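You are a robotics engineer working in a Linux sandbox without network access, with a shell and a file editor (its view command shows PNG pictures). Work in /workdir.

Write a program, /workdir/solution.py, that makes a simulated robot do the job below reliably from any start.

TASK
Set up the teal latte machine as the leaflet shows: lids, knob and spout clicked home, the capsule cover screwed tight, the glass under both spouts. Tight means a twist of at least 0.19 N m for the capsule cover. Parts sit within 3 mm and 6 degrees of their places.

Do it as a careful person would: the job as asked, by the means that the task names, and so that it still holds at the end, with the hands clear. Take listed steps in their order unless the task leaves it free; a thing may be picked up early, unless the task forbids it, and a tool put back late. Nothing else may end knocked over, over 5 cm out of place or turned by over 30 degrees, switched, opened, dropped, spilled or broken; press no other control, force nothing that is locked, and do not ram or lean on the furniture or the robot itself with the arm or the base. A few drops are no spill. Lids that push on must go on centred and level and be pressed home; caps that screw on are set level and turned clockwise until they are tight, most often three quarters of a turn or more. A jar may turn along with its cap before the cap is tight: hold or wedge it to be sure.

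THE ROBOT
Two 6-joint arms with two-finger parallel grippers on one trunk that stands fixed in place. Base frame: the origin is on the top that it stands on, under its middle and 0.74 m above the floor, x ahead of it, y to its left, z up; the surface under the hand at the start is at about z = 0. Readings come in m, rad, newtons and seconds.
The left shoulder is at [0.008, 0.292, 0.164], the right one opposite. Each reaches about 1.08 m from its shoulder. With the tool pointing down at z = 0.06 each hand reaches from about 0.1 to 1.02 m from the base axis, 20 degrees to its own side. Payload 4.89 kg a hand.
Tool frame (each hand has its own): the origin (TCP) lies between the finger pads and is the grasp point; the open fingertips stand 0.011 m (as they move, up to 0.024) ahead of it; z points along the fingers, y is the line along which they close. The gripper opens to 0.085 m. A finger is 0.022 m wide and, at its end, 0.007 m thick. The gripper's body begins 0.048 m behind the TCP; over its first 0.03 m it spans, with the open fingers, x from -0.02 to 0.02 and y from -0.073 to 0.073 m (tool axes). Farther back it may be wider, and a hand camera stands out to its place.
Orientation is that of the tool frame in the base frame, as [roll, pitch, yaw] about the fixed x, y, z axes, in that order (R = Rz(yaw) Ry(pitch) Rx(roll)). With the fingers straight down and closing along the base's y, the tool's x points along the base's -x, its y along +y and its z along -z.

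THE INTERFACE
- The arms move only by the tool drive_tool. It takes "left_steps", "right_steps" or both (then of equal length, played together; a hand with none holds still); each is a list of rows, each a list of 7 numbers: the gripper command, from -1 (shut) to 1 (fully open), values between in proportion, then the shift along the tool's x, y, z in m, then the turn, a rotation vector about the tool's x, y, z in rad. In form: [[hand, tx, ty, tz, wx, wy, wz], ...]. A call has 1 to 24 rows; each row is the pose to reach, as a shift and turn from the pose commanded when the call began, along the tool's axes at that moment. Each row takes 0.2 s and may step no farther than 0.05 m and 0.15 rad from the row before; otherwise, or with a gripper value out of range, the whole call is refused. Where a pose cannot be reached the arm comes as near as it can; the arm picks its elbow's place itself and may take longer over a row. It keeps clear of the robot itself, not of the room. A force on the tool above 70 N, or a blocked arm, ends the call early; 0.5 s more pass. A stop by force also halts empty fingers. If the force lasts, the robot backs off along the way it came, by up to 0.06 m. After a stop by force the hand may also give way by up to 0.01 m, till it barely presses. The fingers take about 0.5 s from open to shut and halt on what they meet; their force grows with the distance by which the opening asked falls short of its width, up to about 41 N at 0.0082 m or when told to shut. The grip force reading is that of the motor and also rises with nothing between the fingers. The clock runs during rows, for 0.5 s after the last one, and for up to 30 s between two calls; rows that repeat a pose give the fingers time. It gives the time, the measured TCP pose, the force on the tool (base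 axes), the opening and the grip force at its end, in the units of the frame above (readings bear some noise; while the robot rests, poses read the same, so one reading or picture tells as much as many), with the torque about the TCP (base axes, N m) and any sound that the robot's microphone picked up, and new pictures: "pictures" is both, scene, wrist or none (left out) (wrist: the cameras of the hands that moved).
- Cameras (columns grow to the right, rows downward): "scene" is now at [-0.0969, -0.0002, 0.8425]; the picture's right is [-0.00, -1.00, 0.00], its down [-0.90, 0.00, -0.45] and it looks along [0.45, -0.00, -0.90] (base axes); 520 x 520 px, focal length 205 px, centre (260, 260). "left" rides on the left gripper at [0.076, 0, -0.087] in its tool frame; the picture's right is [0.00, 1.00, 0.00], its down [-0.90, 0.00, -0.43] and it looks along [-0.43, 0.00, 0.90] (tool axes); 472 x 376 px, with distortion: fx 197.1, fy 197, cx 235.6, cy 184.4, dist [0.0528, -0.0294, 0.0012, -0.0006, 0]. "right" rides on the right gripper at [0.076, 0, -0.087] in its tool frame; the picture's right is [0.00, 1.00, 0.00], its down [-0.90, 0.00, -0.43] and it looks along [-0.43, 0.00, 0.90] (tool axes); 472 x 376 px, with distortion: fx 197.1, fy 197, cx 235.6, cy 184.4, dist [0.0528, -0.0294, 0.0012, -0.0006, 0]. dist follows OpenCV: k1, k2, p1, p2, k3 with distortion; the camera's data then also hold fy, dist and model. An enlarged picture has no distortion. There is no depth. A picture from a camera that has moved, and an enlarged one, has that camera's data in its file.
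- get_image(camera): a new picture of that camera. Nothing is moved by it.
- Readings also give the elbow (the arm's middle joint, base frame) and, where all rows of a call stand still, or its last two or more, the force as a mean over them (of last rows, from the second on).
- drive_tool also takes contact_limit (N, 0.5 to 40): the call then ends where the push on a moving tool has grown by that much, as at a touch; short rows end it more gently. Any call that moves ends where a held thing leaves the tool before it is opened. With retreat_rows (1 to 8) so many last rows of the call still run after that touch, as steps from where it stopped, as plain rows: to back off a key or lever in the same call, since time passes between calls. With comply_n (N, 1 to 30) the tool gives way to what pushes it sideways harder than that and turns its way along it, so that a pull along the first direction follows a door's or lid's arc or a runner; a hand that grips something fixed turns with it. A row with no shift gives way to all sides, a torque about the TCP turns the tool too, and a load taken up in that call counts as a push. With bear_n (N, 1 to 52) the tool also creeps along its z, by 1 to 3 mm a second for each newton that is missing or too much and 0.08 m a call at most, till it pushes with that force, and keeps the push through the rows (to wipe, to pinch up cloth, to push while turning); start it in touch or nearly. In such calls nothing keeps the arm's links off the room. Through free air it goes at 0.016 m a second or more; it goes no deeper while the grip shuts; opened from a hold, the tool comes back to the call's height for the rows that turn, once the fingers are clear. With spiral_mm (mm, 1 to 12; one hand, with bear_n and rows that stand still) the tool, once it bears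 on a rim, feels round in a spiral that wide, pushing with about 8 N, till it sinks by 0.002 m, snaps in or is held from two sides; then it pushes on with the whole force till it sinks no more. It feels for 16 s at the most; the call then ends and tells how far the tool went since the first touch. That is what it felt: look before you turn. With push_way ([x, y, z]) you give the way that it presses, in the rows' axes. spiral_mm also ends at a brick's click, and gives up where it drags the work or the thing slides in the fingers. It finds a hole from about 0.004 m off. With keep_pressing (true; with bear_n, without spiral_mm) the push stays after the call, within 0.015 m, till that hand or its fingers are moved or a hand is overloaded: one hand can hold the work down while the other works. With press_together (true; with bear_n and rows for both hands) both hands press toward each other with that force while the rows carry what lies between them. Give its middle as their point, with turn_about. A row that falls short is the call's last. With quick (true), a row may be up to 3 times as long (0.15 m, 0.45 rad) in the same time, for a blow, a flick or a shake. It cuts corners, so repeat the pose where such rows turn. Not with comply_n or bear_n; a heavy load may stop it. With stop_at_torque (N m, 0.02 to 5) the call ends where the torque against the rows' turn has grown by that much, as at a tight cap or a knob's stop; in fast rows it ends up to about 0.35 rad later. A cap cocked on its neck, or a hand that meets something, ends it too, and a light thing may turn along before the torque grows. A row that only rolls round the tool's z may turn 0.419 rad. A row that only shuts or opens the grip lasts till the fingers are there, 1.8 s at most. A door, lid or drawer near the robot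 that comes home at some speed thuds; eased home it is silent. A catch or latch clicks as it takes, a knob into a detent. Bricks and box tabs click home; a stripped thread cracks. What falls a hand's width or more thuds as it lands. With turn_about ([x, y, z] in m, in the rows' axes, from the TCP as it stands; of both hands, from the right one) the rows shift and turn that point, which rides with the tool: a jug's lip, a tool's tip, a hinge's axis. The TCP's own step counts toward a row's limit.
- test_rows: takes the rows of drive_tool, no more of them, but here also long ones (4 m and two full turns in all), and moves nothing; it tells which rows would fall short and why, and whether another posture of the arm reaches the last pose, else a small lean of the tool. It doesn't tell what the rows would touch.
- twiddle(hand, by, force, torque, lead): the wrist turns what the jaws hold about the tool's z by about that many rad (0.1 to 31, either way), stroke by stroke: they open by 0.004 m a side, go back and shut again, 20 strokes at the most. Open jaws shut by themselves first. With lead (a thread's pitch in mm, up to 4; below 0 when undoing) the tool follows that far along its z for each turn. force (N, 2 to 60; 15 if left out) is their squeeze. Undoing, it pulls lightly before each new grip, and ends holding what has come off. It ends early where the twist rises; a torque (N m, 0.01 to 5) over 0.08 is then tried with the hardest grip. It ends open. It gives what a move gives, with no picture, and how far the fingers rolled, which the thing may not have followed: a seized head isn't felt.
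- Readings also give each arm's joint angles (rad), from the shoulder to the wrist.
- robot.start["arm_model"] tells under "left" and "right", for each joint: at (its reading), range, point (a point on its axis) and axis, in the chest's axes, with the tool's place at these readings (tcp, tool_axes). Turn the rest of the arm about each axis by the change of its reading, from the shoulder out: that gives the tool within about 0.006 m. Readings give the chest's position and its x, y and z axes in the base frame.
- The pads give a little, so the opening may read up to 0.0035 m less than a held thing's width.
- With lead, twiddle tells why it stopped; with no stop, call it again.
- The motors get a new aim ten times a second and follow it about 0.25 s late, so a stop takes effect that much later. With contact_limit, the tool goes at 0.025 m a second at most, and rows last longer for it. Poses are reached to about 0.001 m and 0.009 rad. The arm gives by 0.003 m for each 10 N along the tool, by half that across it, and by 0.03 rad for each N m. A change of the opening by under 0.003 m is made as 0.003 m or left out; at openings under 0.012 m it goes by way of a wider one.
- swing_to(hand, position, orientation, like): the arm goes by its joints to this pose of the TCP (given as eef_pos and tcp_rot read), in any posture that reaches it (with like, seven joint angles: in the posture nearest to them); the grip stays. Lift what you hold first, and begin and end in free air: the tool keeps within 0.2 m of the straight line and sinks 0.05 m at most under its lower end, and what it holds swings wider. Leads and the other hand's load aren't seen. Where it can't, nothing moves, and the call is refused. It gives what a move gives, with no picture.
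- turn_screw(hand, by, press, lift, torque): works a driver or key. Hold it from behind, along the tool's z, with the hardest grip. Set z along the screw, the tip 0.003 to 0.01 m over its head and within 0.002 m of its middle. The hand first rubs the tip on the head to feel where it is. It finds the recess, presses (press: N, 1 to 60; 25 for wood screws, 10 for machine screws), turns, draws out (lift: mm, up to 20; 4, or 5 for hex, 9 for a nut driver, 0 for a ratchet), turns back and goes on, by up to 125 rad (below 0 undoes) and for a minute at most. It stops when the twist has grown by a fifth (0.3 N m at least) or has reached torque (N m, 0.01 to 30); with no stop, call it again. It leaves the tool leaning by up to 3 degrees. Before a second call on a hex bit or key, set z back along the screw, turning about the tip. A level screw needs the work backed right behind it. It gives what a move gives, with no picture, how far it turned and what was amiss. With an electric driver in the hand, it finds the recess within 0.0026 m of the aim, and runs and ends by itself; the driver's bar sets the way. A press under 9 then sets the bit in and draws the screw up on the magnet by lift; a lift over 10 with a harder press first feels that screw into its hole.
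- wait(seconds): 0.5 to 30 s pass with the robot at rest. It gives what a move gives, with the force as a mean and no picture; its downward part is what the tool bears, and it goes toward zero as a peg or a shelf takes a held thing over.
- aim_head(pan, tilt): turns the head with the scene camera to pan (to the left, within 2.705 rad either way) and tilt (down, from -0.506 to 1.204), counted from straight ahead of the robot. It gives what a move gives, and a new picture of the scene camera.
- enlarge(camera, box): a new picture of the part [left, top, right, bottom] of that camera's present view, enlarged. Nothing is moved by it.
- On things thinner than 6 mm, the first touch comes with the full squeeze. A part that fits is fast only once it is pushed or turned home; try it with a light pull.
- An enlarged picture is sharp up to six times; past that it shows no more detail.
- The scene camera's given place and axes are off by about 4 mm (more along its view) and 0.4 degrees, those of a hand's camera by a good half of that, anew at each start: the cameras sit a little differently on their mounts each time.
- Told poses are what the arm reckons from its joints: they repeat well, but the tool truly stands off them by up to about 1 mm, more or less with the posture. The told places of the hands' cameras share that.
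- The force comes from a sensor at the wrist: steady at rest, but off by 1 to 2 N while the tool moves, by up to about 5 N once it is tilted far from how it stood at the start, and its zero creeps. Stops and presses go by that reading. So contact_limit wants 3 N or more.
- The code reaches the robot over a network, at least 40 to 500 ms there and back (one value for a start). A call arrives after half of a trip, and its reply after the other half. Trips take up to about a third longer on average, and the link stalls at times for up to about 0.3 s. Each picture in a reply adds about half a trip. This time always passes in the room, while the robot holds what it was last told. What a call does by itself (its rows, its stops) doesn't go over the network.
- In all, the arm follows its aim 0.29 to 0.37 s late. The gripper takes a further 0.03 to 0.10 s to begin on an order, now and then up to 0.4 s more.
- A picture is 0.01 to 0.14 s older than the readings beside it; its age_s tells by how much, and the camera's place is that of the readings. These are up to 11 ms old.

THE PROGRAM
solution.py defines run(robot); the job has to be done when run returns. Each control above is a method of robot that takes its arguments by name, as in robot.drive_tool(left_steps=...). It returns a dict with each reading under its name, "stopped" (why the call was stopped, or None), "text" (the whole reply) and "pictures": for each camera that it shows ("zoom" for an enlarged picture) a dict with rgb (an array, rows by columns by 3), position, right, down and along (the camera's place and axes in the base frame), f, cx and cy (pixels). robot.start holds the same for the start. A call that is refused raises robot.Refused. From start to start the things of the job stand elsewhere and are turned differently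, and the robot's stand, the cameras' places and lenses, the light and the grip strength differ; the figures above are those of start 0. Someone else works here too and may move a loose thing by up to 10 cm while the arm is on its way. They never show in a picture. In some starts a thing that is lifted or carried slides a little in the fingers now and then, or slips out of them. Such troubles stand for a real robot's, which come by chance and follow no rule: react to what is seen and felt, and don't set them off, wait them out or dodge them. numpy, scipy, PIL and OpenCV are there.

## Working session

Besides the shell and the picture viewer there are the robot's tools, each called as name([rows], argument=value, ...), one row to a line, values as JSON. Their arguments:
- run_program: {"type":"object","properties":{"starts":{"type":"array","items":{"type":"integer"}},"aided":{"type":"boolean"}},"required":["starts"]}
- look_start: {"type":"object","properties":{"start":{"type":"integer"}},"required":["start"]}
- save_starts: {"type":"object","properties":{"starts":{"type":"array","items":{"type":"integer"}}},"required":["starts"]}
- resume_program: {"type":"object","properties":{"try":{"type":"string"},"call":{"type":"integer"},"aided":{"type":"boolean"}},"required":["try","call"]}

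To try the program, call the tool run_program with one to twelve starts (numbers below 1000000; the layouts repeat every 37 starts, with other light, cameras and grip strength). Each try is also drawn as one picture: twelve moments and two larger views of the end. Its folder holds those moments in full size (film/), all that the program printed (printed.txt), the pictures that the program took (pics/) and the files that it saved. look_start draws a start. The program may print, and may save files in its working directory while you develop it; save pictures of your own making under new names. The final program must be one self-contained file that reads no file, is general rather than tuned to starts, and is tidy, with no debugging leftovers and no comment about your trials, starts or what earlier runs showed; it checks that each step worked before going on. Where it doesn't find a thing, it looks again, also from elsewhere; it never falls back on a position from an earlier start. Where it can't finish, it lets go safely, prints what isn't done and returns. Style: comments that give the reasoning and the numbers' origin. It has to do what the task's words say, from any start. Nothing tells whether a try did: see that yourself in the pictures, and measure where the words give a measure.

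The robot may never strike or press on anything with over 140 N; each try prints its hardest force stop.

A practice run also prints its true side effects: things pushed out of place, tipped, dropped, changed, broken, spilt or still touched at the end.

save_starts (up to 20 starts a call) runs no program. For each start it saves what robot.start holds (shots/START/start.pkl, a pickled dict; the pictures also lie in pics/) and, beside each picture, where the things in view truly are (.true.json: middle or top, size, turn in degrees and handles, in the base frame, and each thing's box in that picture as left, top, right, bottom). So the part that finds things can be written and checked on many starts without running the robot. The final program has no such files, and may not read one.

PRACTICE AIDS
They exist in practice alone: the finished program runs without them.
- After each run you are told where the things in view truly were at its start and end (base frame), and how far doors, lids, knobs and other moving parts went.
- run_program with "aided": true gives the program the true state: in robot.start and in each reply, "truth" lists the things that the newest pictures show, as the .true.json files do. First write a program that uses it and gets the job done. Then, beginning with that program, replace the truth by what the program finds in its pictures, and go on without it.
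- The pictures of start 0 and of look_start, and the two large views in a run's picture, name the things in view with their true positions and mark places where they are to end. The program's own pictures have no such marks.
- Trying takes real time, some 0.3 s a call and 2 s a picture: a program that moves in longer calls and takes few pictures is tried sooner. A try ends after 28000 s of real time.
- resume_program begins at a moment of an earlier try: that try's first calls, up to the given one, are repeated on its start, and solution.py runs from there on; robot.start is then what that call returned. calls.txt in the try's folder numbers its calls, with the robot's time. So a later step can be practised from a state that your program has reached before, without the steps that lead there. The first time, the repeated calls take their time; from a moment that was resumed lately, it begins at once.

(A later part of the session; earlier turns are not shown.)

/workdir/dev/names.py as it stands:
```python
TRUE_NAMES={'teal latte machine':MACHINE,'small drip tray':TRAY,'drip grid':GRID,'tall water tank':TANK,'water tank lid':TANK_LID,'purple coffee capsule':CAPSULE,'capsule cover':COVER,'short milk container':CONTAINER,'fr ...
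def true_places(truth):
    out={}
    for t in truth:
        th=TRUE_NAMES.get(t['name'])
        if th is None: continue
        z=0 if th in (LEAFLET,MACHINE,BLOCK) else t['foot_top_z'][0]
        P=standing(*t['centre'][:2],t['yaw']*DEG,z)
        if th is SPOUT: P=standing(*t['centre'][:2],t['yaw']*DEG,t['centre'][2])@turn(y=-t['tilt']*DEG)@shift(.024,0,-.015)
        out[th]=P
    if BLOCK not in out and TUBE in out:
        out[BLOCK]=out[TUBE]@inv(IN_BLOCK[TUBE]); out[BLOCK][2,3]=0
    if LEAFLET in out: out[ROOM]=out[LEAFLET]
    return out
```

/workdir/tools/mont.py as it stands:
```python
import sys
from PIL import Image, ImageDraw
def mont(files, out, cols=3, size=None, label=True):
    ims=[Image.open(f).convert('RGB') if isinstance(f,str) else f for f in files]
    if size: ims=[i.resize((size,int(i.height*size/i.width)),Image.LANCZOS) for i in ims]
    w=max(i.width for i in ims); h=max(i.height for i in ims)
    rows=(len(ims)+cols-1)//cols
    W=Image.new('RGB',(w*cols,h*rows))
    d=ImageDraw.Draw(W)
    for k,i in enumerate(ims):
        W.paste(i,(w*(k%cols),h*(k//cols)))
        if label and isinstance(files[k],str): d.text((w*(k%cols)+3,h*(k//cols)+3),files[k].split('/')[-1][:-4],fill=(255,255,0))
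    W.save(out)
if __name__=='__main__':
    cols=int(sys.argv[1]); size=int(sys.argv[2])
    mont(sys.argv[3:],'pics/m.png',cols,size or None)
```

```bash
cd /workdir && cat dev/log.py && cat tools/dv.py && head -c 7000 runs/016_start159/trace.txt
```

```text
import pickle, traceback, os, builtins, time as _time
from PIL import Image as _Image
np.set_printoptions(precision=2,suppress=True,linewidth=200)
DEV={'truth':{},'n':0,'log':[],'job':None,'fits':[],'t':0,'notes':[]}
os.makedirs('fits',exist_ok=True)
_TR=open('trace.txt','w')
def trace(*a): builtins.print(*a,file=_TR,flush=True)
def print(*a):
    trace('>>>',*a); builtins.print(f"#{DEV['n']}",*a)
SHAPES={id(t.shape):t for t in TRUE_NAMES.values()}
class _Robot:
    def __init__(s,robot): s.robot=robot; s.start=robot.start; s.Refused=robot.Refused
    def __getattr__(s,control):
        def f(**a):
            DEV['n']+=1; r=getattr(s.robot,control)(**a); DEV['last']=r; return r
        return f
_call=Cell.call
def _logged(self,control,**a):
    DEV['job']=self; DEV['last']=None
    try: return _call(self,control,**a)
    finally:
        if DEV['last']: _note(self,control,a,DEV['last'])
def _note(self,control,a,r):
    DEV['t']=r.get('time',DEV['t'])
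    for t in r.get('truth') or []:
        o=DEV['truth'].get(t['name']); DEV['truth'][t['name']]=t
        th=TRUE_NAMES.get(t['name'])
        if o and th in self.places and th not in self.seated and DEV.get('stage')!='slide_tray' and norm(np.subtract(o['centre'],t['centre']))>.004 and norm(np.subtract(t['centre'][:2],self.places[th][:2,3]))>(.03 if th is SPOUT else .006): print(f"TRUTH MOVED {t['name']} {o['centre']} -> {t['centre']} tilt {t.get('tilt')}")
    extra=[l for l in r['text'].split('\n') if l and not l.startswith(('left_','right_','time','chest','head pan','left:','right:','zoom','scene','left joints allow','right joints allow'))]
    h=[x for x in self.hands if x.side+'_steps' in a or a.get('hand')==x.side]
    if h and (r['stopped'] or extra or control!='drive_tool' or DEV.get('all')):
        h=h[0]; txt=' | '.join(extra).replace('the force on the tool changed by as much as was asked; the commanded pose now lies on the row\'s line, as far along as the tool got','TOUCH')
        trace(f"    #{DEV['n']} t={r['time']:.0f} {control} {h.side} p={h.pose[:3,3]*1e3} F={h.force} M={np.array(r[h.side+'_moment'])} w={h.width*1e3:.1f} ff={r[h.side+'_finger_force']}", txt[:330])
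    for k,p in r['pictures'].items():
        DEV['log'].append(dict(p,n=DEV['n'],kind=k,cam=a.get('camera'),truth=dict(DEV['truth']),seen=[t['name'] for t in r.get('truth') or []],stage=DEV.get('stage'),
            places={t.name:P.copy() for t,P in self.places.items()},seated=[t.name for t in self.seated],scene_mount=self.scene.mount.copy(),
            hunches=[(t.name,P.copy()) for t,P in self.hunches],dropped=[t.name for t in self.dropped],
            hands={x.side:dict(pose=x.pose.copy(),joints=x.joints.copy(),width=x.width,mount=x.camera.mount.copy(),on_carrier=x.camera.on_carrier,load=x.load and (x.load[0].name,x.load[1].copy())) for x in self.hands}))
        DEV['log'][-1]['rgb']=cv2.imencode('.png',p['rgb'])[1]
Cell.call=_logged
def _vs(thing,T):
    tr=true_places(DEV['truth'].values()).get(thing)
    return '' if tr is None else f"vs truth {(T[:3,3]-tr[:3,3])*1e3} {wrap(yaw_of(T)-yaw_of(tr),thing.period or 1e-9)/DEG:.1f}"
def _save(v,shape,T,label):
    im=v.rgb.copy()
    for p in v.edges(shape,inv(v.pose)@T)[1]: cv2.circle(im,tuple(np.round(p*8).astype(int)),6,(255,0,0),-1,cv2.LINE_AA,3)
    cv2.putText(im,f"{DEV['n']} {label}",(3,14),0,.5,(255,255,0),1,cv2.LINE_AA)
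    _Image.fromarray(im).save(f"fits/{DEV['n']:04d}_{label[:-5].replace(' ','_')}.jpg",quality=85)
_refit=refit
def refit(view,shape,pose,spread,*a,**k):
    new,met=_refit(view,shape,pose,spread,*a,**k)
    if not DEV.get('seeking') and DEV.get('stage') in ('measure_seat','calibrate'): DEV['fits'].append((view,shape,pose,new,met))
    return new,met
_seek=seek
def seek(view,shape,pose,*a,**k):
    DEV['seeking']=True
    try: new,met=_seek(view,shape,pose,*a,**k)
    finally: DEV['seeking']=False
    if DEV.get('stage') in ('measure','measure_load','check'): DEV['fits'].append((view,shape,pose,new,met))
    return new,met
_fit=fit
def fit(terms,spread,reaches):
    x,met=_fit(terms,spread,reaches)
    if spread is AS_A_WHOLE: trace(f"    #{DEV['n']} whole met {met:.2f} x {x/MM_DEG}")
    return x,met
_cands=candidates
def candidates(rests,views):
    t0=_time.process_time(); out=_cands(rests,views)
    trace(f"    #{DEV['n']} search {len(rests)} rests, {len(views)} views, {_time.process_time()-t0:.1f} s")
    for m,t,T in out[:16]:
        if m>.3: trace(f"        {m:.2f} {t.name} {T[:3,3]*1e3} lean {lean_of(T)/DEG:.0f} {_vs(t,T)}")
    return out
_ident=identify
def identify(view,things,hunch):
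    m,t,T=out=_ident(view,things,hunch)
    trace(f"    #{DEV['n']} identify {hunch[0].name} -> {m:.2f} {t.name} {T[:3,3]*1e3} lean {lean_of(T)/DEG:.0f} {_vs(t,T)}")
    _save(view,t.shape,T,f"{t.name} {m:.2f}")
    return out
_judge=judge
def judge(views,thing,pose):
    r=_judge(views,thing,pose)
    if DEV.get('stage')=='review': trace(f"    #{DEV['n']} review {DEV['log'][-1]['cam']} {thing.name} met {r[1]:.2f} moved {norm(r[0][:3,3]-pose[:3,3])*1e3:.1f}", 'DOUBT' if r[1]<.4 or norm(r[0][:3,3]-pose[:3,3])>.005 else '')
    return r
def _flush():
    F=DEV['fits']; DEV['fits']=[]
    for v,shape,pose,new,met in F:
        key=id(shape)
        thing=SHAPES[key]; name=thing.name
        trace(f"    #{DEV['n']} {DEV.get('was')} {name} met {met:.2f} moved {(new[:3,3]-pose[:3,3])*1e3} {rotvec(inv(pose)@new)/DEG}",_vs(thing,new))
        _save(v,shape,new,f"{name} {met:.2f}")
def _wrap(name,announce,flush=False,after=None):
    f=getattr(Job,name,None)
    if f is None: return
    def g(self,*a,**k):
        d=[x.name if isinstance(x,Thing) else x.side if isinstance(x,Hand) else f"{x.part.name} [{x.hand.side} cost {x.cost:.1f} tilt {math.asin(np.clip(x.tool[2,0],-1,1))/-DEG:.0f} w {x.grip.width*1e3:.0f}{' BENCH' if x.spot is not None else ''}]" if isinstance(x,Plan) else '' for x in a]
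        if announce: trace(f"#{DEV['n']} t={DEV['t']:.0f} == {name}",*d)
        old=DEV.get('stage'); DEV['stage']=name; was=DEV.get('all')
        if name in ('press',): DEV['all']=True
        if flush: DEV['fits']=[]
        try: return f(self,*a,**k)
        finally:
            DEV['stage']=old; DEV['all']=was; DEV['was']=name
            if flush: _flush()
            if after: after(self,*a)
    setattr(Job,name,g)
def _short(self,hand,part,goal=None):
    if hand.load and goal is not None: trace(f"    {part.name}: load - goal {(hand.load_pose[:3,3]-goal[:3,3])*1e3} F={hand.force}")
def _cal(self,hand=None):
    c=hand.camera if hand else self.scene
    if MACHINE in self.places: trace('    mount',c.mount[:3]*1e3,c.mount[3:]/DEG,'machine',_vs(MACHINE,self.places[MACHINE]),'leaflet',_vs(LEAFLET,self.places.get(LEAFLET,np.eye(4))))
for _n in ('take','put','finish','set_down','slide_tray','press_with_fingertips','screw','back_off','detour','go_and_see','lose','wind_up','tiles','hand_on','righting','parking'): _wrap(_n,True)
_wrap('calibrate',True,True,after=_cal); _wrap('get_bearings',True,after=_cal)
for _n in ('review','follow_hunches'): _wrap(_n,False)
for _n in ('measure','measure_load','measure_seat','check'): _wrap(_n,False,True)
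for _n in ('insert','press'): _wrap(_n,False,after=_short)
_run=run
def run(robot):
    for t in robot.start.get('truth') or []: DEV['truth'][t['name']]=t
    try: _run(_Robot(robot))
    except Exception:
        trace(traceback.format_exc()); builtins.print(traceback.format_exc()[-600:])
    pickle.dump(DEV['log'],open('log.pkl','wb'))
    job=DEV['job']
    if DEV['truth']:
        job.call('get_image',camera='scene')
        TP=true_places(DEV['truth'].values()); W={MACHINE:TP[MACHINE]}; bad=[]
        for p in PARTS:
            W[p]=W[p.host]@p.seat; d=inv(W[p])@TP[p]; yaw=wrap(yaw_of(d),p.period if len(p.turns)<3 else 1e-9)/DEG
            trace('final',p.name,d[:3,3]*1e3,round(yaw,1))
            if norm(d[:3,3])>.0025 or abs(yaw)>4: bad.append(f"{p.name} {norm(d[:3,3])*1e3:.1f} mm {yaw:.0f} deg")
        builtins.print('off:',bad if len(bad)<4 else len(bad))
    builtins.print(f"calls {DEV['n']} time {DEV['t']:.0f} cpu {_time.process_time():.0f}")
import sys,pickle,glob,os
sys.path.insert(0,'/workdir/tools')
for _f in sorted(glob.glob('/workdir/src/*.py')):
    exec(compile(open(_f).read(),_f,'exec'))
from mont import mont
from PIL import Image
np.set_printoptions(precision=2,suppress=True,linewidth=170)
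def draw(view,items,scale=1,label='',reach=None):
    im=cv2.resize(view.rgb,None,fx=scale,fy=scale,interpolation=cv2.INTER_CUBIC).copy()
    for shape,seen in items:
        s,px,n,d,w=view.edges(shape,seen)
        for p in px:
            cv2.circle(im,tuple(np.round(((p+.5)*scale-.5)*8).astype(int)),6,(255,0,0),-1,cv2.LINE_AA,3)
    cv2.putText(im,label,(3,12),0,.42,(255,255,0),1,cv2.LINE_AA)
    return Image.fromarray(im)
exec(open('/workdir/dev/names.py').read())
BY_NAME={t.name:t for t in PARTS+[MACHINE,BLOCK,LEAFLET,ROOM,BENCH,MAST]}
def load_log(run):
    L=pickle.load(open(glob.glob(f'/workdir/runs/{run}*/log.pkl')[0],'rb'))
    for p in L: p['rgb']=cv2.imdecode(p['rgb'],cv2.IMREAD_UNCHANGED)
    return L
class Fake:
    def __init__(s,i=0): s.start=pickle.load(open(f'/workdir/shots/{i}/start.pkl','rb'))
def job_at(p,start=0):
    j=Job(Fake(start)); j.places={BY_NAME[k]:v for k,v in p['places'].items()}
    for h in j.hands:
        d=p['hands'][h.side]; h.pose=d['pose']; h.joints=d['joints']; h.width=d['width']; h.camera.mount[:]=d['mount']; h.camera.on_carrier=d.get('on_carrier',h.camera.on_carrier); h.load=d['load'] and (BY_NAME[d['load'][0]],d['load'][1])
    j.seated=[BY_NAME[n] for n in p.get('seated',[])]
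    j.dropped={BY_NAME[n] for n in p.get('dropped',[])}
    j.scene.mount[:]=p.get('scene_mount',0)
    if p['cam']=='scene': j.scene.on_carrier=Camera(p,np.eye(4)).on_carrier
    return j
def view_of(p,j=None):
    j=j or job_at(p); h=[h for h in j.hands if h.side==p['cam']]; h=h[0] if h else None
    return j,h,j.outlook(h,picture=p)
#0 t=0 == get_bearings
    #1 search 3 rests, 1 views, 7.0 s
        0.80 leaflet [636.17  79.75   0.  ] lean 0 vs truth [12.17 -0.25  0.  ] 0.0
        0.79 leaflet [636.19  79.74   0.  ] lean 0 vs truth [12.19 -0.26  0.  ] 0.0
        0.68 machine [421.2  102.67   0.  ] lean 0 vs truth [15.2   0.67  0.  ] 0.1
        0.65 leaflet [651.48  85.71   0.  ] lean 0 vs truth [27.48  5.71  0.  ] -0.4
        0.40 machine [422.54  95.43   0.  ] lean 0 vs truth [16.54 -6.57  0.  ] 0.1
        0.39 machine [421.6  102.71   0.  ] lean 0 vs truth [15.6   0.71  0.  ] -179.8
#1 t=0 == tiles
    #7 search 13 rests, 6 views, 12.1 s
        0.77 capsule [233.57  11.88   0.  ] lean 0 vs truth [15.57 -0.12  0.  ] 0.0
        0.75 frothing lid [ 468.  -253.9    0. ] lean 0 vs truth [18.  -1.9  0. ] 0.2
        0.75 capsule cover [279.   125.87   0.  ] lean 0 vs truth [16.    0.87  0.  ] 2.1
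        0.74 capsule cover [278.99 125.86   0.  ] lean 0 vs truth [15.99  0.86  0.  ] 2.0
        0.74 capsule cover [278.99 125.86   0.  ] lean 0 vs truth [15.99  0.86  0.  ] 2.0
        0.74 tank lid [281.14 481.67   0.  ] lean 0 vs truth [16.14  2.67  0.  ] 0.4
        0.69 glass [547.87 417.52   0.  ] lean 0 vs truth [21.87  4.52  0.  ] -0.0
        0.68 milk container [ 461.14 -108.29    0.  ] lean 0 vs truth [18.14 -0.29  0.  ] -0.3
        0.68 water tank [362.3  342.52   0.  ] lean 0 vs truth [16.3   1.52  0.  ] -0.1
        0.68 capsule cover [279.02 125.87   0.  ] lean 0 vs truth [16.02  0.87  0.  ] 16.6
        0.66 froth knob [180.44 -25.8    0.  ] lean 0 vs truth [15.44  0.2   0.  ] -0.0
        0.61 drying block [ 337.07 -157.94    0.  ] lean 0 vs truth [16.35 -0.87  0.  ] -0.3
        0.58 drip tray [446.87 467.78   0.  ] lean 0 vs truth [18.87  2.78  0.  ] 0.7
        0.56 frothing lid [ 468.12 -253.97    0.  ] lean 0 vs truth [18.12 -1.97  0.  ] -179.7
        0.54 drip grid [ 481.72 -260.79    0.  ] lean 0 vs truth [ 322.72 -558.79    0.  ] 29.2
        0.54 drip grid [174.14 299.48   0.  ] lean 0 vs truth [15.14  1.48  0.  ] -0.3
#7 t=0 == calibrate left
#7 t=0 == go_and_see left machine    
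#10 t=27 == go_and_see left machine    
#12 t=31 == go_and_see left machine    
    #15 calibrate machine met 0.42 moved [ 0.59  0.02 -0.16] [ 0.06 -0.01  0.08] vs truth [10.35  1.5  -0.15] 0.5
    #15 calibrate machine met 0.30 moved [-0.12  0.03  0.13] [-0.02  0.06 -0.03] vs truth [9.64 1.52 0.14] 0.4
    #15 calibrate machine met 0.31 moved [0.   0.02 0.12] [-0.    0.05 -0.  ] vs truth [9.76 1.51 0.13] 0.4
    mount [0.47 0.46 2.35] [-0.11  0.01  0.01] machine vs truth [9.76 1.49 0.01] 0.4 leaflet vs truth [12.17 -0.25  0.  ] 0.0
    mount [0. 0. 0.] [0. 0. 0.] machine vs truth [9.76 1.49 0.01] 0.4 leaflet vs truth [12.17 -0.25  0.  ] 0.0
>>> Trouble: the left camera does not show the machine where it was found.
#15 t=39 == back_off
#15 t=39 == get_bearings
    #16 search 3 rests, 1 views, 5.7 s
        0.68 machine [421.17 102.59   0.  ] lean 0 vs truth [15.17  0.59  0.  ] 0.1
        0.68 machine [421.2  102.59   0.  ] lean 0 vs truth [15.2   0.59  0.  ] 0.1
        0.45 leaflet [658.83  87.58   0.  ] lean 0 vs truth [34.83  7.58  0.  ] -0.4
        0.40 machine [421.47 102.87   0.  ] lean 0 vs truth [15.47  0.87  0.  ] -179.9
        0.40 leaflet [ 651.21 -343.19    0.  ] lean 0 vs truth [  27.21 -423.19    0.  ] 0.2
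    #19 search 3 rests, 2 views, 2.1 s
        0.75 leaflet [636.11  79.73   0.  ] lean 0 vs truth [12.11 -0.27  0.  ] 0.0
        0.74 leaflet [636.1   79.73   0.  ] lean 0 vs truth [12.1  -0.27  0.  ] 0.0
        0.73 leaflet [636.11  79.73   0.  ] lean 0 vs truth [12.11 -0.27  0.  ] 0.0
        0.59 leaflet [630.07  79.91   0.  ] lean 0 vs truth [ 6.07 -0.09  0.  ] -0.2
        0.32 leaflet [632.06  -6.52   0.  ] lean 0 vs truth [  8.06 -86.52   0.  ] -0.1
#19 t=50 == tiles
    #25 search 13 rests, 6 views, 12.4 s
        0.77 capsule [233.55  11.88   0.  ] lean 0 vs truth [15.55 -0.12  0.  ] 0.0
        0.76 capsule cover [279.02 125.87   0.  ] lean 0 vs truth [16.02  0.87  0.  ] -0.3
        0.75 frothing lid [ 468.   -253.89    0.  ] lean 0 vs truth [18.   -1.89  0.  ] 0.3
        0.74 capsule cover [278.99 125.85   0.  ] lean 0 vs truth [15.99  0.85  0.  ] 2.1
        0.74 capsule cover [278.99 125.85   0.  ] lean 0 vs truth [15.99  0.85  0.  ] 2.1
        0.74 capsule cover [278.99 125.85   0.  ] lean 0 vs truth [15.99  0.85  0.  ] 2.1
        0.74 capsule cover [279.   125.87   0.  ] lean 0 vs truth [16.    0.87  0.  ] 2.8
        0.73 tank lid [281.18 481.72   0.  ] lean 0 vs truth [16.18  2.72  0.  ] 0.4
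        0.68 water tank [362.29 342.56   0.  ] lean 0 vs truth [16.29  1.56  0.  ] -0.1
        0.65 glass [547.59 417.43   0.  ] lean 0 vs truth [21.59  4.43  0.  ] -0.0
        0.65 milk container [ 461.08 -108.28    0.  ] lean 0 vs truth [18.08 -0.28  0.  ] -0.4
        0.64 froth knob [180.43 -25.81   0.  ] lean 0 vs truth [15.43  0.19  0.  ] 0.0
        0.61 drying block [ 337.08 -157.96    0.  ] lean 0 vs truth [16.35 -0.88  0.  ] -0.3
        0.56 frothing lid [ 468.11 -253.96    0.  ] lean 0 vs truth [18.11 -1.96  0.  ] -179.7
        0.56 drip tray [447.05 467.91   0.  ] lean 0 vs truth [19.05  2.91  0.  ] 0.7
        0.54 drip grid [ 481.71 -260.78    0.  ] lean 0 vs truth [ 322.71 -558.78    0.  ] 29.2
#25 t=50 == calibrate left
#25 t=50 == go_and_see left machine    
#27 t=70 == go_and_see left machine    
#29 t=74 == go_and_see left machine    
    #31 calibrate machine met 0.40 moved [ 0.02 -0.01 -0.06] [-0.01  0.    0.01] vs truth [10.03  1.39 -0.05] 0.3
    #31 calibrate machine met 0.31 moved [ 0.01  0.01 -0.1 ] [-0.    0.02 -0.01] vs truth [10.02  1.41 -0.1 ] 0.3
    #31 calibrate machine met 0.37 moved [0.41 0.03 0.07] [0.   0.   0.02] vs truth [10.41  1.43  0.08] 0.3
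    mount [ 0.41 -0.03  2.39] [-0.23  0.11  0.09] machine vs truth [10.    1.4   0.01] 0.3 leaflet vs truth [12.11 -0.27  0.  ] 0.0
    mount [0. 0. 0.] [0. 0. 0.] machine vs truth [10.    1.4   0.01] 0.3 leaflet vs truth [12.11 -0.27  0.  ] 0.0
>>> Trouble: the left camera does not show the machine where it was found.
#31 t=80 == back_off
#31 t=80 == get_bearings
    #32 search 3 rests, 1 views, 6.5 s
        0.71 leaflet [635.82  79.85   0.  ] lean 0 vs truth [11.82 -0.15  0.  ] -0.1
        0.71 leaflet [635.81  79.85   0.  ] lean 0 vs truth [11.81 -0.15  0.  ] -0.1
        0.68 machine [421.15 102.64   0.  ] lean 0 vs truth [15.15  0.64  0.  ] 0.1
        0.68 machine [421.19 102.64   0.  ] lean 0 vs truth [15.19  0.64  0.  ] 0.1
        0.47 leaflet [ 744.71 -356.48    0.  ] lean 0 vs truth [ 120.71 -436.48    0.  ] -0.1
        0.40 machine [421.38 102.95   0.  ] lean 0 vs truth [15.38  0.95  0.  ] -179.9
        0.32 machine [483.07  56.72   0.  ] lean 0 vs truth [ 77.07 -45.28   0.  ] -90.0
#32 t=80 == tiles
    #38 search 13 rests, 6 views, 11.5 s
        0.78 capsule [233.57  11.9    0.  ] lean 0 vs truth [15.57 -0.1   0.  ] -0.0
        0.75 capsule cover [279.03 125.87  
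```

```bash
cd /workdir && cat src/d_view.py src/e_find.py
```

```text
# ----------------------------------------------------- pictures and fitting

# What an edge counts that is out of sight: about as much as one that meets something by chance.
UNSEEN = .25
CHANCE = np.random.default_rng(0)


class View:
    """An enlarged picture, which has no distortion, with its camera.

    'told' is the camera's pose as the robot reckons it; 'mount' (shared by all views of
    that camera) holds the correction for how it really sits. What may hide an edge is listed in
    'places' (the things, as far as they are known), in 'screens' (the hands, as shape and
    pose) and in 'balls' (the arms, as x, y, z and radius).
    """

    def __init__(self, picture, told, mount, places, screens, balls):
        self.rgb, self.size = picture['rgb'], np.array(picture['rgb'].shape[1::-1])
        self.f, self.centre = picture['f'], np.array([picture['cx'], picture['cy']]) - .5
        self.told, self.mount, self.places, self.screens, self.balls = told, mount, places, screens, balls
        self._slopes = {}

    @property
    def pose(self):
        return self.told @ nudge(self.mount)

    def shrunk(self, factor):
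        cx, cy = (self.centre + .5) * factor
        rgb = cv2.resize(self.rgb, None, fx=factor, fy=factor, interpolation=cv2.INTER_AREA)
        return View(dict(rgb=rgb, f=self.f * factor, cx=cx, cy=cy),
                    self.told, self.mount, self.places, self.screens, self.balls)

    def pixels(self, in_camera):
        return in_camera[..., :2] / np.maximum(in_camera[..., 2:], 1e-3) * self.f + self.centre

    def project(self, points):
        return self.pixels(apply(inv(self.pose), points))

    def inside(self, pixels, border=3):
        return ((pixels > border) & (pixels < self.size - 1 - border)).all(-1)

    def tints(self, blur, black):
        """Log brightness, log(red / green) and log(blue / green): alike in light and in shade.

        'black' is added first, to keep the grain of dark places down.
        """
        light = cv2.GaussianBlur(np.log(self.rgb.astype(np.float32) + black), (0, 0), blur)
        return np.dstack([light.mean(2), light[..., ::2] - light[..., 1:2]])

    def slopes(self, blur):
        """The tints' gradients at this blur, along x and then along y, each in units of its own grain."""
        if blur not in self._slopes:
            image = self.tints(blur, 25)
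            gx, gy = cv2.Sobel(image, -1, 1, 0), cv2.Sobel(image, -1, 0, 1)
            grain = np.percentile(np.hypot(gx[::3, ::3], gy[::3, ::3]), 35, axis=(0, 1))
            grain = np.float32(math.sqrt(3) * np.maximum(grain, np.array([.012, .004, .004]) / blur))
            self._slopes[blur] = np.dstack([gx / grain, gy / grain])
        return self._slopes[blur]

    def crests(self):
        """For each of eight directions, how firm an edge across it lies within a pixel or two."""
        gx, gy = np.dsplit(self.slopes(1.2), 2)
        xx, xy, yy = (gx * gx).sum(2), (gx * gy).sum(2), (gy * gy).sum(2)
        out = np.zeros((8, *xx.shape), np.float32)
        for k in range(8):
            c, s = math.cos(k * math.pi / 8), math.sin(k * math.pi / 8)
            strength = np.sqrt(np.maximum(3 * (c * c * xx + 2 * c * s * xy + s * s * yy) - 2 * (xx + yy), 0))
            crest = firmness(strength) * (strength > .92 * cv2.dilate(strength, None))
            out[k] = cv2.blur(cv2.dilate(crest, None), (3, 3))
        out[:, [0, -1]] = out[:, :, [0, -1]] = UNSEEN
        return out

    def roughly_met(self, in_camera, normals, weight):
        """The share of these edge samples that lie on a crest, for each row of their points in the camera's frame."""
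        column, row = np.clip(np.rint(self.pixels(np.float32(in_camera))), 0, self.size - 1).astype(int).T
        direction = np.rint(np.arctan2(normals[:, 1], normals[:, 0]) * 8 / math.pi).astype(int) % 8
        return weight @ self.crests[direction[:, None], row, column] / weight.sum()

    def response(self, pixels, normals, tone, blur, faint):
        """How strong an edge across these normals is at these pixels (rows by columns).

        A faint edge is averaged over five places along it, which halves the grain.
        """
        steps = [normals[..., ::-1] * (k, -k) for k in ((-6, -3, 0, 3, 6) if faint else (0,))]
        g = sum(cv2.remap(self.slopes(blur), (pixels + step).astype(np.float32), None, cv2.INTER_LINEAR)
                for step in steps) * (.4 if faint else 1)
        nx, ny = normals[..., :1], normals[..., 1:]
        across = g[..., :3] * nx + g[..., 3:] * ny
        along = g[..., 3:] * nx - g[..., :3] * ny
        strength = np.sqrt(np.maximum((across ** 2 - 2 * along ** 2).sum(-1), 0))
        return np.where(tone * across.sum(-1) < 0, 0, strength)

    def hidden(self, in_camera, own=None):
        """Which of these points of the camera's frame lie behind something other than their own shape."""
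        pose = self.pose
        middles, rays = apply(inv(pose), self.balls[:, :3]), unit(in_camera)
        along = rays @ middles.T
        hidden = ((along > 0) & (along < np.linalg.norm(in_camera, axis=1)[:, None])
                  & ((middles ** 2).sum(1) - along ** 2 < self.balls[:, 3] ** 2)).any(1)
        for screen, place in self.screens + [(thing.shape, place) for thing, place in self.places.items()]:
            if screen.solids and screen.solids is not getattr(own, 'solids', None) and not hidden.all():
                there = inv(place) @ pose
                hidden[~hidden] = screen.hides(apply(there, in_camera[~hidden]), there[:3, 3], 1.2 * MM)
        return hidden

    def facing(self, shape, seen):
        """The samples of a shape that face the camera; their points in its frame, normals in the picture, weights.

        'seen' is the shape's pose in the camera's frame.
        """
        s = shape.samples[shape.shown(inv(seen)[:3, 3])]
        points = apply(seen, s[:, :3])
        step = self.pixels(apply(seen, s[:, :3] + 1e-4 * s[:, 3:6])) - self.pixels(points)
        # An edge that runs towards the camera is foreshortened, and counts for less.
        share = np.minimum(np.linalg.norm(step, axis=1) * np.abs(points[:, 2]) / self.f / 1e-4, 1)
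        # So do marks on a face that is seen at a grazing angle, since they crowd together.
        squarely = np.abs((unit(points) @ seen[:3, :3] * s[:, 6:9]).sum(1))
        share *= np.where((s[:, 6:9] == s[:, 9:12]).all(1), np.minimum(squarely / .3, 1), 1)
        keep = share > .25
        return s[keep], points[keep], unit(step[keep])[:, ::-1] * (1, -1), (share * s[:, 14])[keep]

    def edges(self, shape, seen):
        """Those of the facing samples that show in the picture; their pixels, normals, depths and weights."""
        s, points, normals, weight = self.facing(shape, seen)
        pixels = self.pixels(points)
        keep = self.inside(pixels) & (points[:, 2] > .03)
        keep[keep] = ~self.hidden(points[keep], shape)
        return s[keep], pixels[keep], normals[keep], points[keep, 2], weight[keep]


def firmness(strength):
    """0 for grain, towards 1 for any true edge: strong edges must not outvote faint ones."""
    return strength ** 2 / (strength ** 2 + 9)


def match(view, shape, seen, reach):
    """Pair each edge sample with the likeliest edge of the picture within reach (m) of it."""
    s, pixels, normals, depth, weight = view.edges(shape, seen)
    if len(s) < 4:
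        return None
    scale = view.f / np.median(depth)
    span = max(2.5, reach * scale)
    offsets = np.linspace(-span, span, 2 * min(30, int(2 * span)) + 1)
    probe = pixels[:, None] + normals[:, None] * offsets[:, None]
    strength = view.response(probe, normals[:, None], s[:, 13:14], 1.2 if span < 12 else 2., shape.clear)
    left, middle, right = strength[:, :-2], strength[:, 1:-1], strength[:, 2:]
    merit = ((middle >= left) & (middle > right)) * firmness(middle) * middle ** .25
    merit = merit * np.exp(-(offsets[1:-1] / span) ** 2 * 1.5)
    row, best = np.arange(len(s)), merit.argmax(1)
    a, b, c = left[row, best], middle[row, best], right[row, best]
    peak = np.clip((a - c) / np.minimum(2 * (a - 2 * b + c), -1e-6), -.5, .5)
    offset = offsets[best + 1] + peak * (offsets[1] - offsets[0])
    return dict(points=s[:, :3], normals=normals, found=pixels + normals * offset[:, None],
                metres=depth / view.f, full=weight, weight=weight * firmness(b) * (merit[row, best] > 0))


def fit(terms, spread, reaches):
    """Move the parameters from zero till the shapes' edges lie on those of the pictures.

    terms: (view, shape, function from the parameters to the shape's pose in the camera's frame).
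    spread: how large each parameter is expected to be. reaches: the shrinking search width, in mm.
    Gives the parameters and the share of the edges that were met.
    """
    x = np.zeros(len(spread))
    for reach in reaches:
        pairs = [(view, seen, match(view, shape, seen(x), reach * MM)) for view, shape, seen in terms]
        pairs = [pair for pair in pairs if pair[2]]
        if not pairs:
            return x, 0.

        def gaps(x):
            return np.concatenate([((view.pixels(apply(seen(x), m['points'])) - m['found'])
                                    * m['normals']).sum(1) * m['metres'] for view, seen, m in pairs])

        weight, full, metres = (np.concatenate([m[key] for _, _, m in pairs])
                                for key in ('weight', 'full', 'metres'))
        gap = gaps(x)
        slope = np.array([(gaps(x + step) - gap) / 1e-3 for step in np.diag(spread * 1e-3)]).T
        # Neighbouring samples err together, hence the generous 0.6 mm for each.
        noise = np.maximum(.6 * MM, metres)
        here, change = x / spread, np.zeros(len(x))
        for _ in range(6):
            width = np.maximum(reach * .3 * MM, .6 * metres)
            w = weight / (1 + ((gap + slope @ change) / width) ** 2) ** 2 / noise ** 2
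            normal = slope.T @ (slope * w[:, None]) + np.eye(len(x))
            change = -np.linalg.solve(normal, slope.T @ (w * gap) + here)
        x = x + change * spread
    met = np.exp(-(gaps(x) / np.maximum(.7 * MM, 1.3 * metres)) ** 2)
    return x, float((weight * met).sum() / full.sum())


def refit(view, shape, pose, spread, reaches=(5, 3, 2, 1.2, .8, .8), about=None):
    """A shape's pose by this view, and the share of its edges that it shows there.

    The spread counts in the shape's own frame, or in the frame 'about'.
    """
    about = pose if about is None else about
    seen, rest = inv(view.pose) @ about, inv(about) @ pose
    x, met = fit([(view, shape, lambda x: seen @ nudge(x) @ rest)], spread, reaches)
    return about @ nudge(x) @ rest, met


def visible(view, shape, pose):
    """The share of a shape's edges, of those that face the camera, that nothing hides or cuts off."""
    seen = inv(view.pose) @ pose
    return len(view.edges(shape, seen)[0]) / max(1, len(view.facing(shape, seen)[0]))


def hunt(view, shape, pose, spread, about):
    """The few shifts and turns, of thousands within this spread, that bring most of a shape's edges together."""
    s, _, normals, depth, weight = view.edges(shape, inv(view.pose) @ pose)
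    if len(s) < 8:
        return []
    some = np.s_[::1 + len(s) // 100]
    points, seen = apply(inv(about) @ pose, s[some, :3]), inv(view.pose) @ about
    best = np.zeros((1, 6))
    # Each round scatters less widely round the best of the last, and looks at a finer picture (pixels to the mm).
    for scatter, fineness, kept in ((1, .7, 24), (.3, 1, 14), (.12, 1.6, 6)):
        coarse = view.shrunk(min(1., fineness / MM * np.median(depth) / view.f))
        tries = np.vstack([best, *(best[:, None] + CHANCE.normal(0, scatter, (len(best), 4000 // len(best), 6)))])
        steps = tries * spread
        moved = points @ Rotation.from_rotvec(-steps[:, 3:]).as_matrix() + steps[:, None, :3]
        merits = coarse.roughly_met(apply(seen, moved), normals[some], weight[some]) - .003 * (tries ** 2).sum(1)
        chosen = []
        for _ in range(kept):
            chosen.append(merits.argmax())
            merits[((moved[:, ::5] - moved[chosen[-1], ::5]) ** 2).sum(2).mean(1) < (2 * MM) ** 2] = -1
        best = tries[chosen]
    return best * spread


def seek(view, shape, pose, spreads, about, doubt=.04):
    """A shape's pose by a sharp view, and the share of its edges met.

    It is expected within the first spread of this pose, but may lie anywhere within the second. A plain fit
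    would then settle on a neighbouring edge, such as the grid's next slot or a shadow's rim. A far pose
    has to beat the near one by the share 'doubt'.
    """
    def shown(there):
        return view.edges(shape, inv(view.pose) @ there)[4].sum() + 1

    def worth(found, met):
        """Nothing is gained by hiding edges, and of two fits that are alike the nearer is the likelier."""
        stray = np.linalg.norm(apply(found, shape.hull) - apply(pose, shape.hull), axis=1).mean()
        return UNSEEN + (met - UNSEEN) * min(1., shown(found) / shown(pose)) - 5 * stray

    near, far = spreads
    plain = refit(view, shape, pose, near, (2.5, 1.5, 1, .8, .8), about)
    rivals = [refit(view, shape, there @ inv(about) @ pose, np.maximum(near, far / 3), (1.5, 1, .8, .8), there)
              for there in (about @ nudge(x) for x in hunt(view, shape, pose, far, about))]
    return max([plain] + rivals, key=lambda result: worth(*result) + doubt * (result is plain))


# ---------------------------------------------------------- finding things

# The job's share of the bench, in cells of 1 cm.
CELLS = np.array([(x, y, 0) for x in np.arange(-.03, .7, .01) for y in np.arange(-.54, .63, .01)])
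# Hues as log(red / green) and log(blue / green), less those of the bench's top in the same
# picture. That takes out the light and the camera's colour cast.
HUES = [('bench', 0, 0), ('clear', .03, .06), ('grey', .15, .12), ('cream', .19, .02), ('teal', -.3, .15),
        ('teal', -.1, .16), ('brown', .36, -.23), ('brown', .58, -.45), ('purple', .6, .85)]
# The merit of a right guess is 0.5 to 0.8; a wrong one gets near that only on another thing, which that then claims.
FOUND = .45
# How far a first guess may be off: shift (m) and turn (rad) in level axes, the camera's own errors included.
GUESSED = np.array([5, 5, 1.5, .3, .3, 4]) * MM_DEG
# The same, as a rule and at the worst, by a camera whose mount is known: on the bench, and stuck in a hole or a seat.
ON_BENCH = np.array([[4, 4, .7, .15, .15, 3], [6, 6, .3, 0, 0, 5]]) * MM_DEG
STUCK = np.array([[3, 3, .7, 1.5, 1.5, 3], [3, 3, .7, 2.5, 2.5, 5]]) * MM_DEG
# Just let go in its seat. Between the pads, with y from one to the other; a round head may also roll there.
LET_GO = np.array([[2, 2, 1.5, 1.5, 1.5, 2], [4, 4, 3, 4, 4, 4]]) * MM_DEG
IN_HAND = np.array([[.4, .6, .5, .4, .3, .5], [4, .6, 5, .6, 5, .6]]) * MM_DEG
BY_ITS_HEAD = np.array([[.4, .6, .5, .4, .3, .5], [4, .6, 5, 2, 3, 4]]) * MM_DEG
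# Closing in on a seat: the whole machine, and then the host with its play.
AS_A_WHOLE, WITH_PLAY = np.array([[1.5, 1.5, .7, .15, .15, .7], [1, 1, .4, .1, .1, .7]]) * MM_DEG


def without(places, *things):
    return {thing: pose for thing, pose in places.items() if thing not in things}


def at(image, pixels):
    return image[np.rint(pixels[:, 1]).astype(int), np.rint(pixels[:, 0]).astype(int)]


class Search:
    """One view, made ready for trying a thing at many places: its hues, and its edges where nothing known shows."""

    def __init__(self, view):
        # The tolerances below, which count in pixels, suit at most 0.9 of them to the millimetre.
        sight = np.r_[(view.size / 2 - view.centre) / view.f, 1]
        scale = view.f * max(-sight @ view.pose[2, :3], .3) / view.pose[2, 3]
        self.view = view = view.shrunk(min(1., 900 / scale))
        self.cells = CELLS[clearance(CELLS + 3 * MM * UP, without(view.places, BENCH)) > 8 * MM]
        self.open = self.unexplained()
        hues = view.tints(1.2, 8)[..., 1:]
        bare = at(hues, self.showing(0)[1])
        bare = bare[::1 + len(bare) // 400]
        # The bench's top has one hue all over, so that is the commonest.
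        alike = np.linalg.norm(bare[:, None] - bare, axis=2) < .03
        bench = np.median(bare[alike[alike.sum(1).argmax()]], 0) if len(bare) else 0
        self.hue = self.open * np.argmin([((hues - bench - np.float32(hue[1:])) ** 2).sum(2) for hue in HUES], 0)
        view.crests[:, ~self.open] = UNSEEN

    def unexplained(self):
        """The pixels that show neither the robot nor a thing that is known."""
        view = self.view
        columns, rows = view.size // 4
        grid = (np.dstack(np.meshgrid(range(columns), range(rows))).reshape(-1, 2) + .5) * view.size / (columns, rows)
        rays = np.c_[(grid - view.centre) / view.f, np.ones(len(grid))]
        depths = view.pose[2, 3] / np.maximum(-rays @ view.pose[2, :3], .2)
        free = np.uint8(~view.hidden(rays * depths[:, None])).reshape(rows, columns)
        free = cv2.resize(free, tuple(view.size), interpolation=cv2.INTER_NEAREST) > 0
        free[[0, -1]] = free[:, [0, -1]] = False
        return free

    def showing(self, height):
        """The points at this height over the free cells that show in the view, with their pixels and depths."""
        points = self.cells + height * UP
        in_camera = apply(inv(self.view.pose), points)
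        pixels = self.view.pixels(in_camera)
        keep = self.view.inside(pixels) & (in_camera[:, 2] > .05)
        keep[keep] = at(self.open, pixels[keep])
        return points[keep], pixels[keep], in_camera[keep, 2]

    def blobs(self, thing, height, radius, fill):
        """The points at this height where a patch of about the thing's size has its colours, the likeliest first.

        A thin thing fills only so much of the patch.
        """
        points, pixels, depths = self.showing(height)
        sums = cv2.integral(np.uint8(np.isin(self.hue, [k for k, hue in enumerate(HUES) if hue[0] in thing.colours])))

        def share(reach):
            half = np.maximum(reach * self.view.f / depths, 1.5)[:, None]
            low, high = (np.clip(np.rint(pixels + side * half), 0, self.view.size) for side in (-1, 1))
            a, b, c, d = (at(sums, np.c_[x[:, 0], y[:, 1]]) for x in (low, high) for y in (low, high))
            return (a - b - c + d) / (high - low).prod(1)

        # A wall has the colour all round, a part only in the middle.
        merits = share(.45 * radius) + share(.8 * radius) - 1.5 * share(2 * radius)
        for _ in range(6):
            if merits.max(initial=0) < .3 * fill:
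                return
            best = points[merits.argmax()]
            yield best
            merits[np.linalg.norm(points - best, axis=1) < max(.8 * radius, .025)] = 0

    def guesses(self, thing, rest, yaws, spot=None):
        """(share of its edges that are roughly met, pose) for a thing that rests in this way, the best first.

        It is tried round this spot, or else wherever its colours show.
        """
        hull = apply(rest, thing.shape.hull)
        middle = (hull.min(0) + hull.max(0)) / 2
        radius = np.hypot(*(hull - middle)[:, :2].T).max()
        fill = min(1., .8 * cv2.contourArea(cv2.convexHull(np.float32(hull[:, :2] / radius))))
        step, reach = max(2.5 * MM, radius / 40), max(.02, .5 * radius)
        steps = np.arange(-reach, reach + MM, step)
        camera, out = inv(self.view.pose), []
        offsets = np.array([(x, y, 0) for x in steps for y in steps])
        for blob in self.blobs(thing, middle[2], radius, fill) if spot is None else [spot]:
            best = 0, None
            for yaw in np.arange(yaws[0], yaws[1] + 1e-3, min(2.2 * step / radius, 20 * DEG)):
                pose = standing(*blob[:2], yaw) @ shift(-middle[0], -middle[1]) @ rest
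                _, points, normals, weight = self.view.facing(thing.shape, camera @ pose)
                some = np.s_[::1 + len(points) // 80]
                met = self.view.roughly_met(points[some] + offsets[:, None] @ camera[:3, :3].T, normals[some], weight[some])
                best = max(best, (met.max(), shift(*offsets[met.argmax()]) @ pose), key=lambda guess: guess[0])
            out.append(best)
        return sorted(out, key=lambda guess: -guess[0])


def middle_of(thing, pose):
    """A level frame in the middle of a thing."""
    return shift(*apply(pose, thing.shape.hull).mean(0))


def kept_level(thing, pose, found):
    """The pose, slid and turned over what it stands on as far as it was found to be."""
    before, after = middle_of(thing, pose), middle_of(thing, found)
    return standing(*after[:2, 3], yaw_of(found @ inv(pose)), before[2, 3]) @ inv(before) @ pose


def judge(views, thing, pose):
    """A thing's pose by the best of these views, the share of its edges that they meet, and how much they show.

    The last is 1 for each sharp view of the whole thing.
    """
    shares = np.array([visible(view, thing.shape, pose) for view in views])
    # A view is sharp with 0.8 pixels to the millimetre, or with 40 across the thing.
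    scales = np.array([view.f / norm(view.pose[:3, 3] - pose[:3, 3]) for view in views])
    weights = shares ** 2 * np.minimum(1, scales * max(1 / 800, thing.radius / 60))
    best = [k for k in np.argsort(-weights)[:3] if shares[k] > .4]
    if not best:
        return pose, 0., 0.
    reaches = max(7, 60 * thing.radius), 5, 3, 2, 1.2
    fits = [refit(views[k], thing.shape, pose, GUESSED, reaches, middle_of(thing, pose)) for k in best]
    met = np.average([met for _, met in fits], weights=weights[best])
    return kept_level(thing, pose, fits[0][0]), met, weights[best].sum()


def merit(met, shown):
    """The share of a thing's edges that are met, drawn towards chance where little of it shows."""
    return (met * shown + UNSEEN * .2) / (shown + .2)


def candidates(rests, views):
    """(merit, thing, pose) for all that looks like a thing in one of its rests, the best first."""
    guesses, judged = [], []
    for search in map(Search, views):
        for thing, rest, yaws in rests:
            guesses += [(rough, thing, pose) for rough, pose in search.guesses(thing, rest, yaws)[:3] if rough > .3]
    for _, thing, pose in sorted(guesses, key=lambda guess: -guess[0]):
        if not any(other is thing and alike(thing, pose, found) for _, other, found in judged):
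            found, met, shown = judge(views, thing, pose)
            judged.append((merit(met, shown), thing, found))
    return sorted(judged, key=lambda candidate: -candidate[0])


def locate(view, thing, pose):
    """A thing's pose by a sharp view, from a guess up to 12 mm off, and the share of its edges met."""
    if not on_bench(thing, pose):
        return seek(view, thing.shape, pose, STUCK, middle_of(thing, pose))
    found, met = seek(view, thing.shape, pose, ON_BENCH, middle_of(thing, pose))
    return kept_level(thing, pose, found), met


def identify(view, rests, hunch):
    """(merit, thing, pose) for the thing, in one of its rests, that best explains a sharp view of a hunch's place."""
    search, spot = Search(view), middle_of(*hunch)[:3, 3]
    guesses = sorted(((rough, thing, pose) for thing, rest, yaws in rests
                      for rough, pose in search.guesses(thing, rest, yaws, spot)), key=lambda guess: -guess[0])
    rivals = []
    for thing, pose in [hunch] + [guess[1:] for guess in guesses[:5]]:
        pose, met = locate(view, thing, pose)
        if vacant(thing, pose, view.places):
            rivals.append((merit(met, visible(view, thing.shape, pose) ** 2), thing, pose))
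    return max(rivals, key=lambda rival: rival[0], default=(0, *hunch))


def alike(thing, a, b):
    step = inv(a) @ b
    return norm(step[:3, 3]) < 5 * MM and lean_of(step) < .2 and abs(wrap(yaw_of(step), thing.period or 1e-9)) < .1


def on_bench(thing, pose):
    return thing.shape.heights(pose)[0] < 3.5 * MM


def fallen(pose):
    return lean_of(pose) > 45 * DEG


def vacant(thing, pose, places):
    """Whether none of these things stands on the bench where this one would."""
    points = np.vstack([thing.shape.hull, [frame[:3, 3] for frame, _ in thing.shape.blocks]])
    others = {other: there for other, there in without(places, BENCH, ROOM).items() if on_bench(other, there)}
    return not on_bench(thing, pose) or clearance(apply(pose, points), others).min() > -3 * MM
```

```bash
cd /workdir && grep -n "Trouble\|mount \|TRUTH" runs/016_start159/trace.txt | cut -c1-200 | head -60; cat src/a_geom.py
```

```text
34:    mount [0.47 0.46 2.35] [-0.11  0.01  0.01] machine vs truth [9.76 1.49 0.01] 0.4 leaflet vs truth [12.17 -0.25  0.  ] 0.0
35:    mount [0. 0. 0.] [0. 0. 0.] machine vs truth [9.76 1.49 0.01] 0.4 leaflet vs truth [12.17 -0.25  0.  ] 0.0
36:>>> Trouble: the left camera does not show the machine where it was found.
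76:    mount [ 0.41 -0.03  2.39] [-0.23  0.11  0.09] machine vs truth [10.    1.4   0.01] 0.3 leaflet vs truth [12.11 -0.27  0.  ] 0.0
77:    mount [0. 0. 0.] [0. 0. 0.] machine vs truth [10.    1.4   0.01] 0.3 leaflet vs truth [12.11 -0.27  0.  ] 0.0
78:>>> Trouble: the left camera does not show the machine where it was found.
114:    mount [ 4.02 -2.45  0.41] [-0.14  0.13  0.06] machine vs truth [4.65 4.13 0.02] 0.3 leaflet vs truth [11.82 -0.15  0.  ] -0.1
115:    mount [0. 0. 0.] [0. 0. 0.] machine vs truth [4.65 4.13 0.02] 0.3 leaflet vs truth [11.82 -0.15  0.  ] -0.1
116:>>> Trouble: the left camera does not show the machine where it was found.
152:    mount [0.03 0.61 2.64] [-0.11  0.14  0.12] machine vs truth [10.11  1.53  0.01] 0.3 leaflet vs truth [11.83 -0.16  0.  ] -0.1
153:    mount [0. 0. 0.] [0. 0. 0.] machine vs truth [10.11  1.53  0.01] 0.3 leaflet vs truth [11.83 -0.16  0.  ] -0.1
154:>>> Trouble: the left camera does not show the machine where it was found.
195:    mount [1.02 0.2  2.12] [-0.17  0.08 -0.04] machine vs truth [11.11  1.69  0.07] 0.5 leaflet vs truth [12.1  -0.28  0.  ] 0.0
196:    mount [0. 0. 0.] [0. 0. 0.] machine vs truth [11.11  1.69  0.07] 0.5 leaflet vs truth [12.1  -0.28  0.  ] 0.0
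197:>>> Trouble: the left camera does not show the machine where it was found.
233:    mount [ 3.92 -2.34  0.62] [-0.14  0.13  0.11] machine vs truth [ 4.72  3.98 -0.  ] 0.3 leaflet vs truth [11.81 -0.16  0.  ] -0.1
234:    mount [0. 0. 0.] [0. 0. 0.] machine vs truth [ 4.72  3.98 -0.  ] 0.3 leaflet vs truth [11.81 -0.16  0.  ] -0.1
235:>>> Trouble: the left camera does not show the machine where it was found.
271:    mount [0.07 0.29 2.64] [-0.13  0.1   0.08] machine vs truth [9.73 1.55 0.01] 0.2 leaflet vs truth [11.8  -0.14  0.  ] -0.1
272:    mount [0. 0. 0.] [0. 0. 0.] machine vs truth [9.73 1.55 0.01] 0.2 leaflet vs truth [11.8  -0.14  0.  ] -0.1
273:>>> Trouble: the left camera does not show the machine where it was found.
307:    mount [ 0.31 -0.15  2.33] [-0.26  0.03  0.05] machine vs truth [9.96 1.25 0.05] 0.3 leaflet vs truth [34.87  7.61  0.  ] -0.4
315:    mount [-2.26  0.08 -1.73] [-0.14 -0.03 -0.1 ] machine vs truth [0.15 0.02 0.  ] 0.2 leaflet vs truth [34.87  7.61  0.  ] -0.4
316:    mount [0.85 0.23 1.84] [-0.27 -0.09  0.04] machine vs truth [0.15 0.02 0.  ] 0.2 leaflet vs truth [21.95  5.02 -1.71] -0.2
874:>>> Trouble: the machine is nowhere to be seen.
928:>>> Trouble: the machine is nowhere to be seen.
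import copy
import functools
import itertools
import math
import re
from collections import Counter, namedtuple
from dataclasses import dataclass

import cv2
import numpy as np
from scipy.spatial.transform import Rotation

MM = 1e-3
DEG = math.pi / 180
UP = np.array([0., 0., 1.])
# Turns a shift in mm and a rotation vector in degrees into m and rad.
MM_DEG = np.repeat([MM, DEG], 3)


# ------------------------------------------------------------------ poses
# A pose is a 4 x 4 matrix; lengths are in m, angles in rad.

def shift(x=0., y=0., z=0.):
    T = np.eye(4)
    T[:3, 3] = x, y, z
    return T


def turn(x=0., y=0., z=0.):
    """The pose that turns by this rotation vector."""
    T = np.eye(4)
    T[:3, :3] = cv2.Rodrigues(np.array([x, y, z], float))[0]
    return T


def nudge(v):
    """Shift v[:3] and rotation vector v[3:] as one pose."""
    return shift(*v[:3]) @ turn(*v[3:6])


def standing(x, y, yaw, z=0.):
    return shift(x, y, z) @ turn(z=yaw)


def inv(T):
    U = np.eye(4)
    U[:3, :3] = T[:3, :3].T
    U[:3, 3] = -T[:3, :3].T @ T[:3, 3]
    return U


def apply(T, points):
    return np.asarray(points, float) @ T[:3, :3].T + T[:3, 3]


def raised(T, height):
    return shift(z=height) @ T


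def between(A, B, share):
    """The pose this far along the straight way from A to B."""
    step = inv(A) @ B
    return A @ shift(*step[:3, 3] * share) @ turn(*rotvec(step) * share)


def rotvec(T):
    return Rotation.from_matrix(T[:3, :3]).as_rotvec()


def yaw_of(T):
    return math.atan2(T[1, 0], T[0, 0])


def lean_of(T):
    """Angle between a pose's z and the vertical."""
    return math.acos(min(1., max(-1., T[2, 2])))


def wrap(angle, period=2 * math.pi):
    return (angle + period / 2) % period - period / 2


def norm(v):
    return float(np.linalg.norm(v))


def unit(v):
    return v / np.maximum(np.linalg.norm(v, axis=-1, keepdims=True), 1e-12)
```

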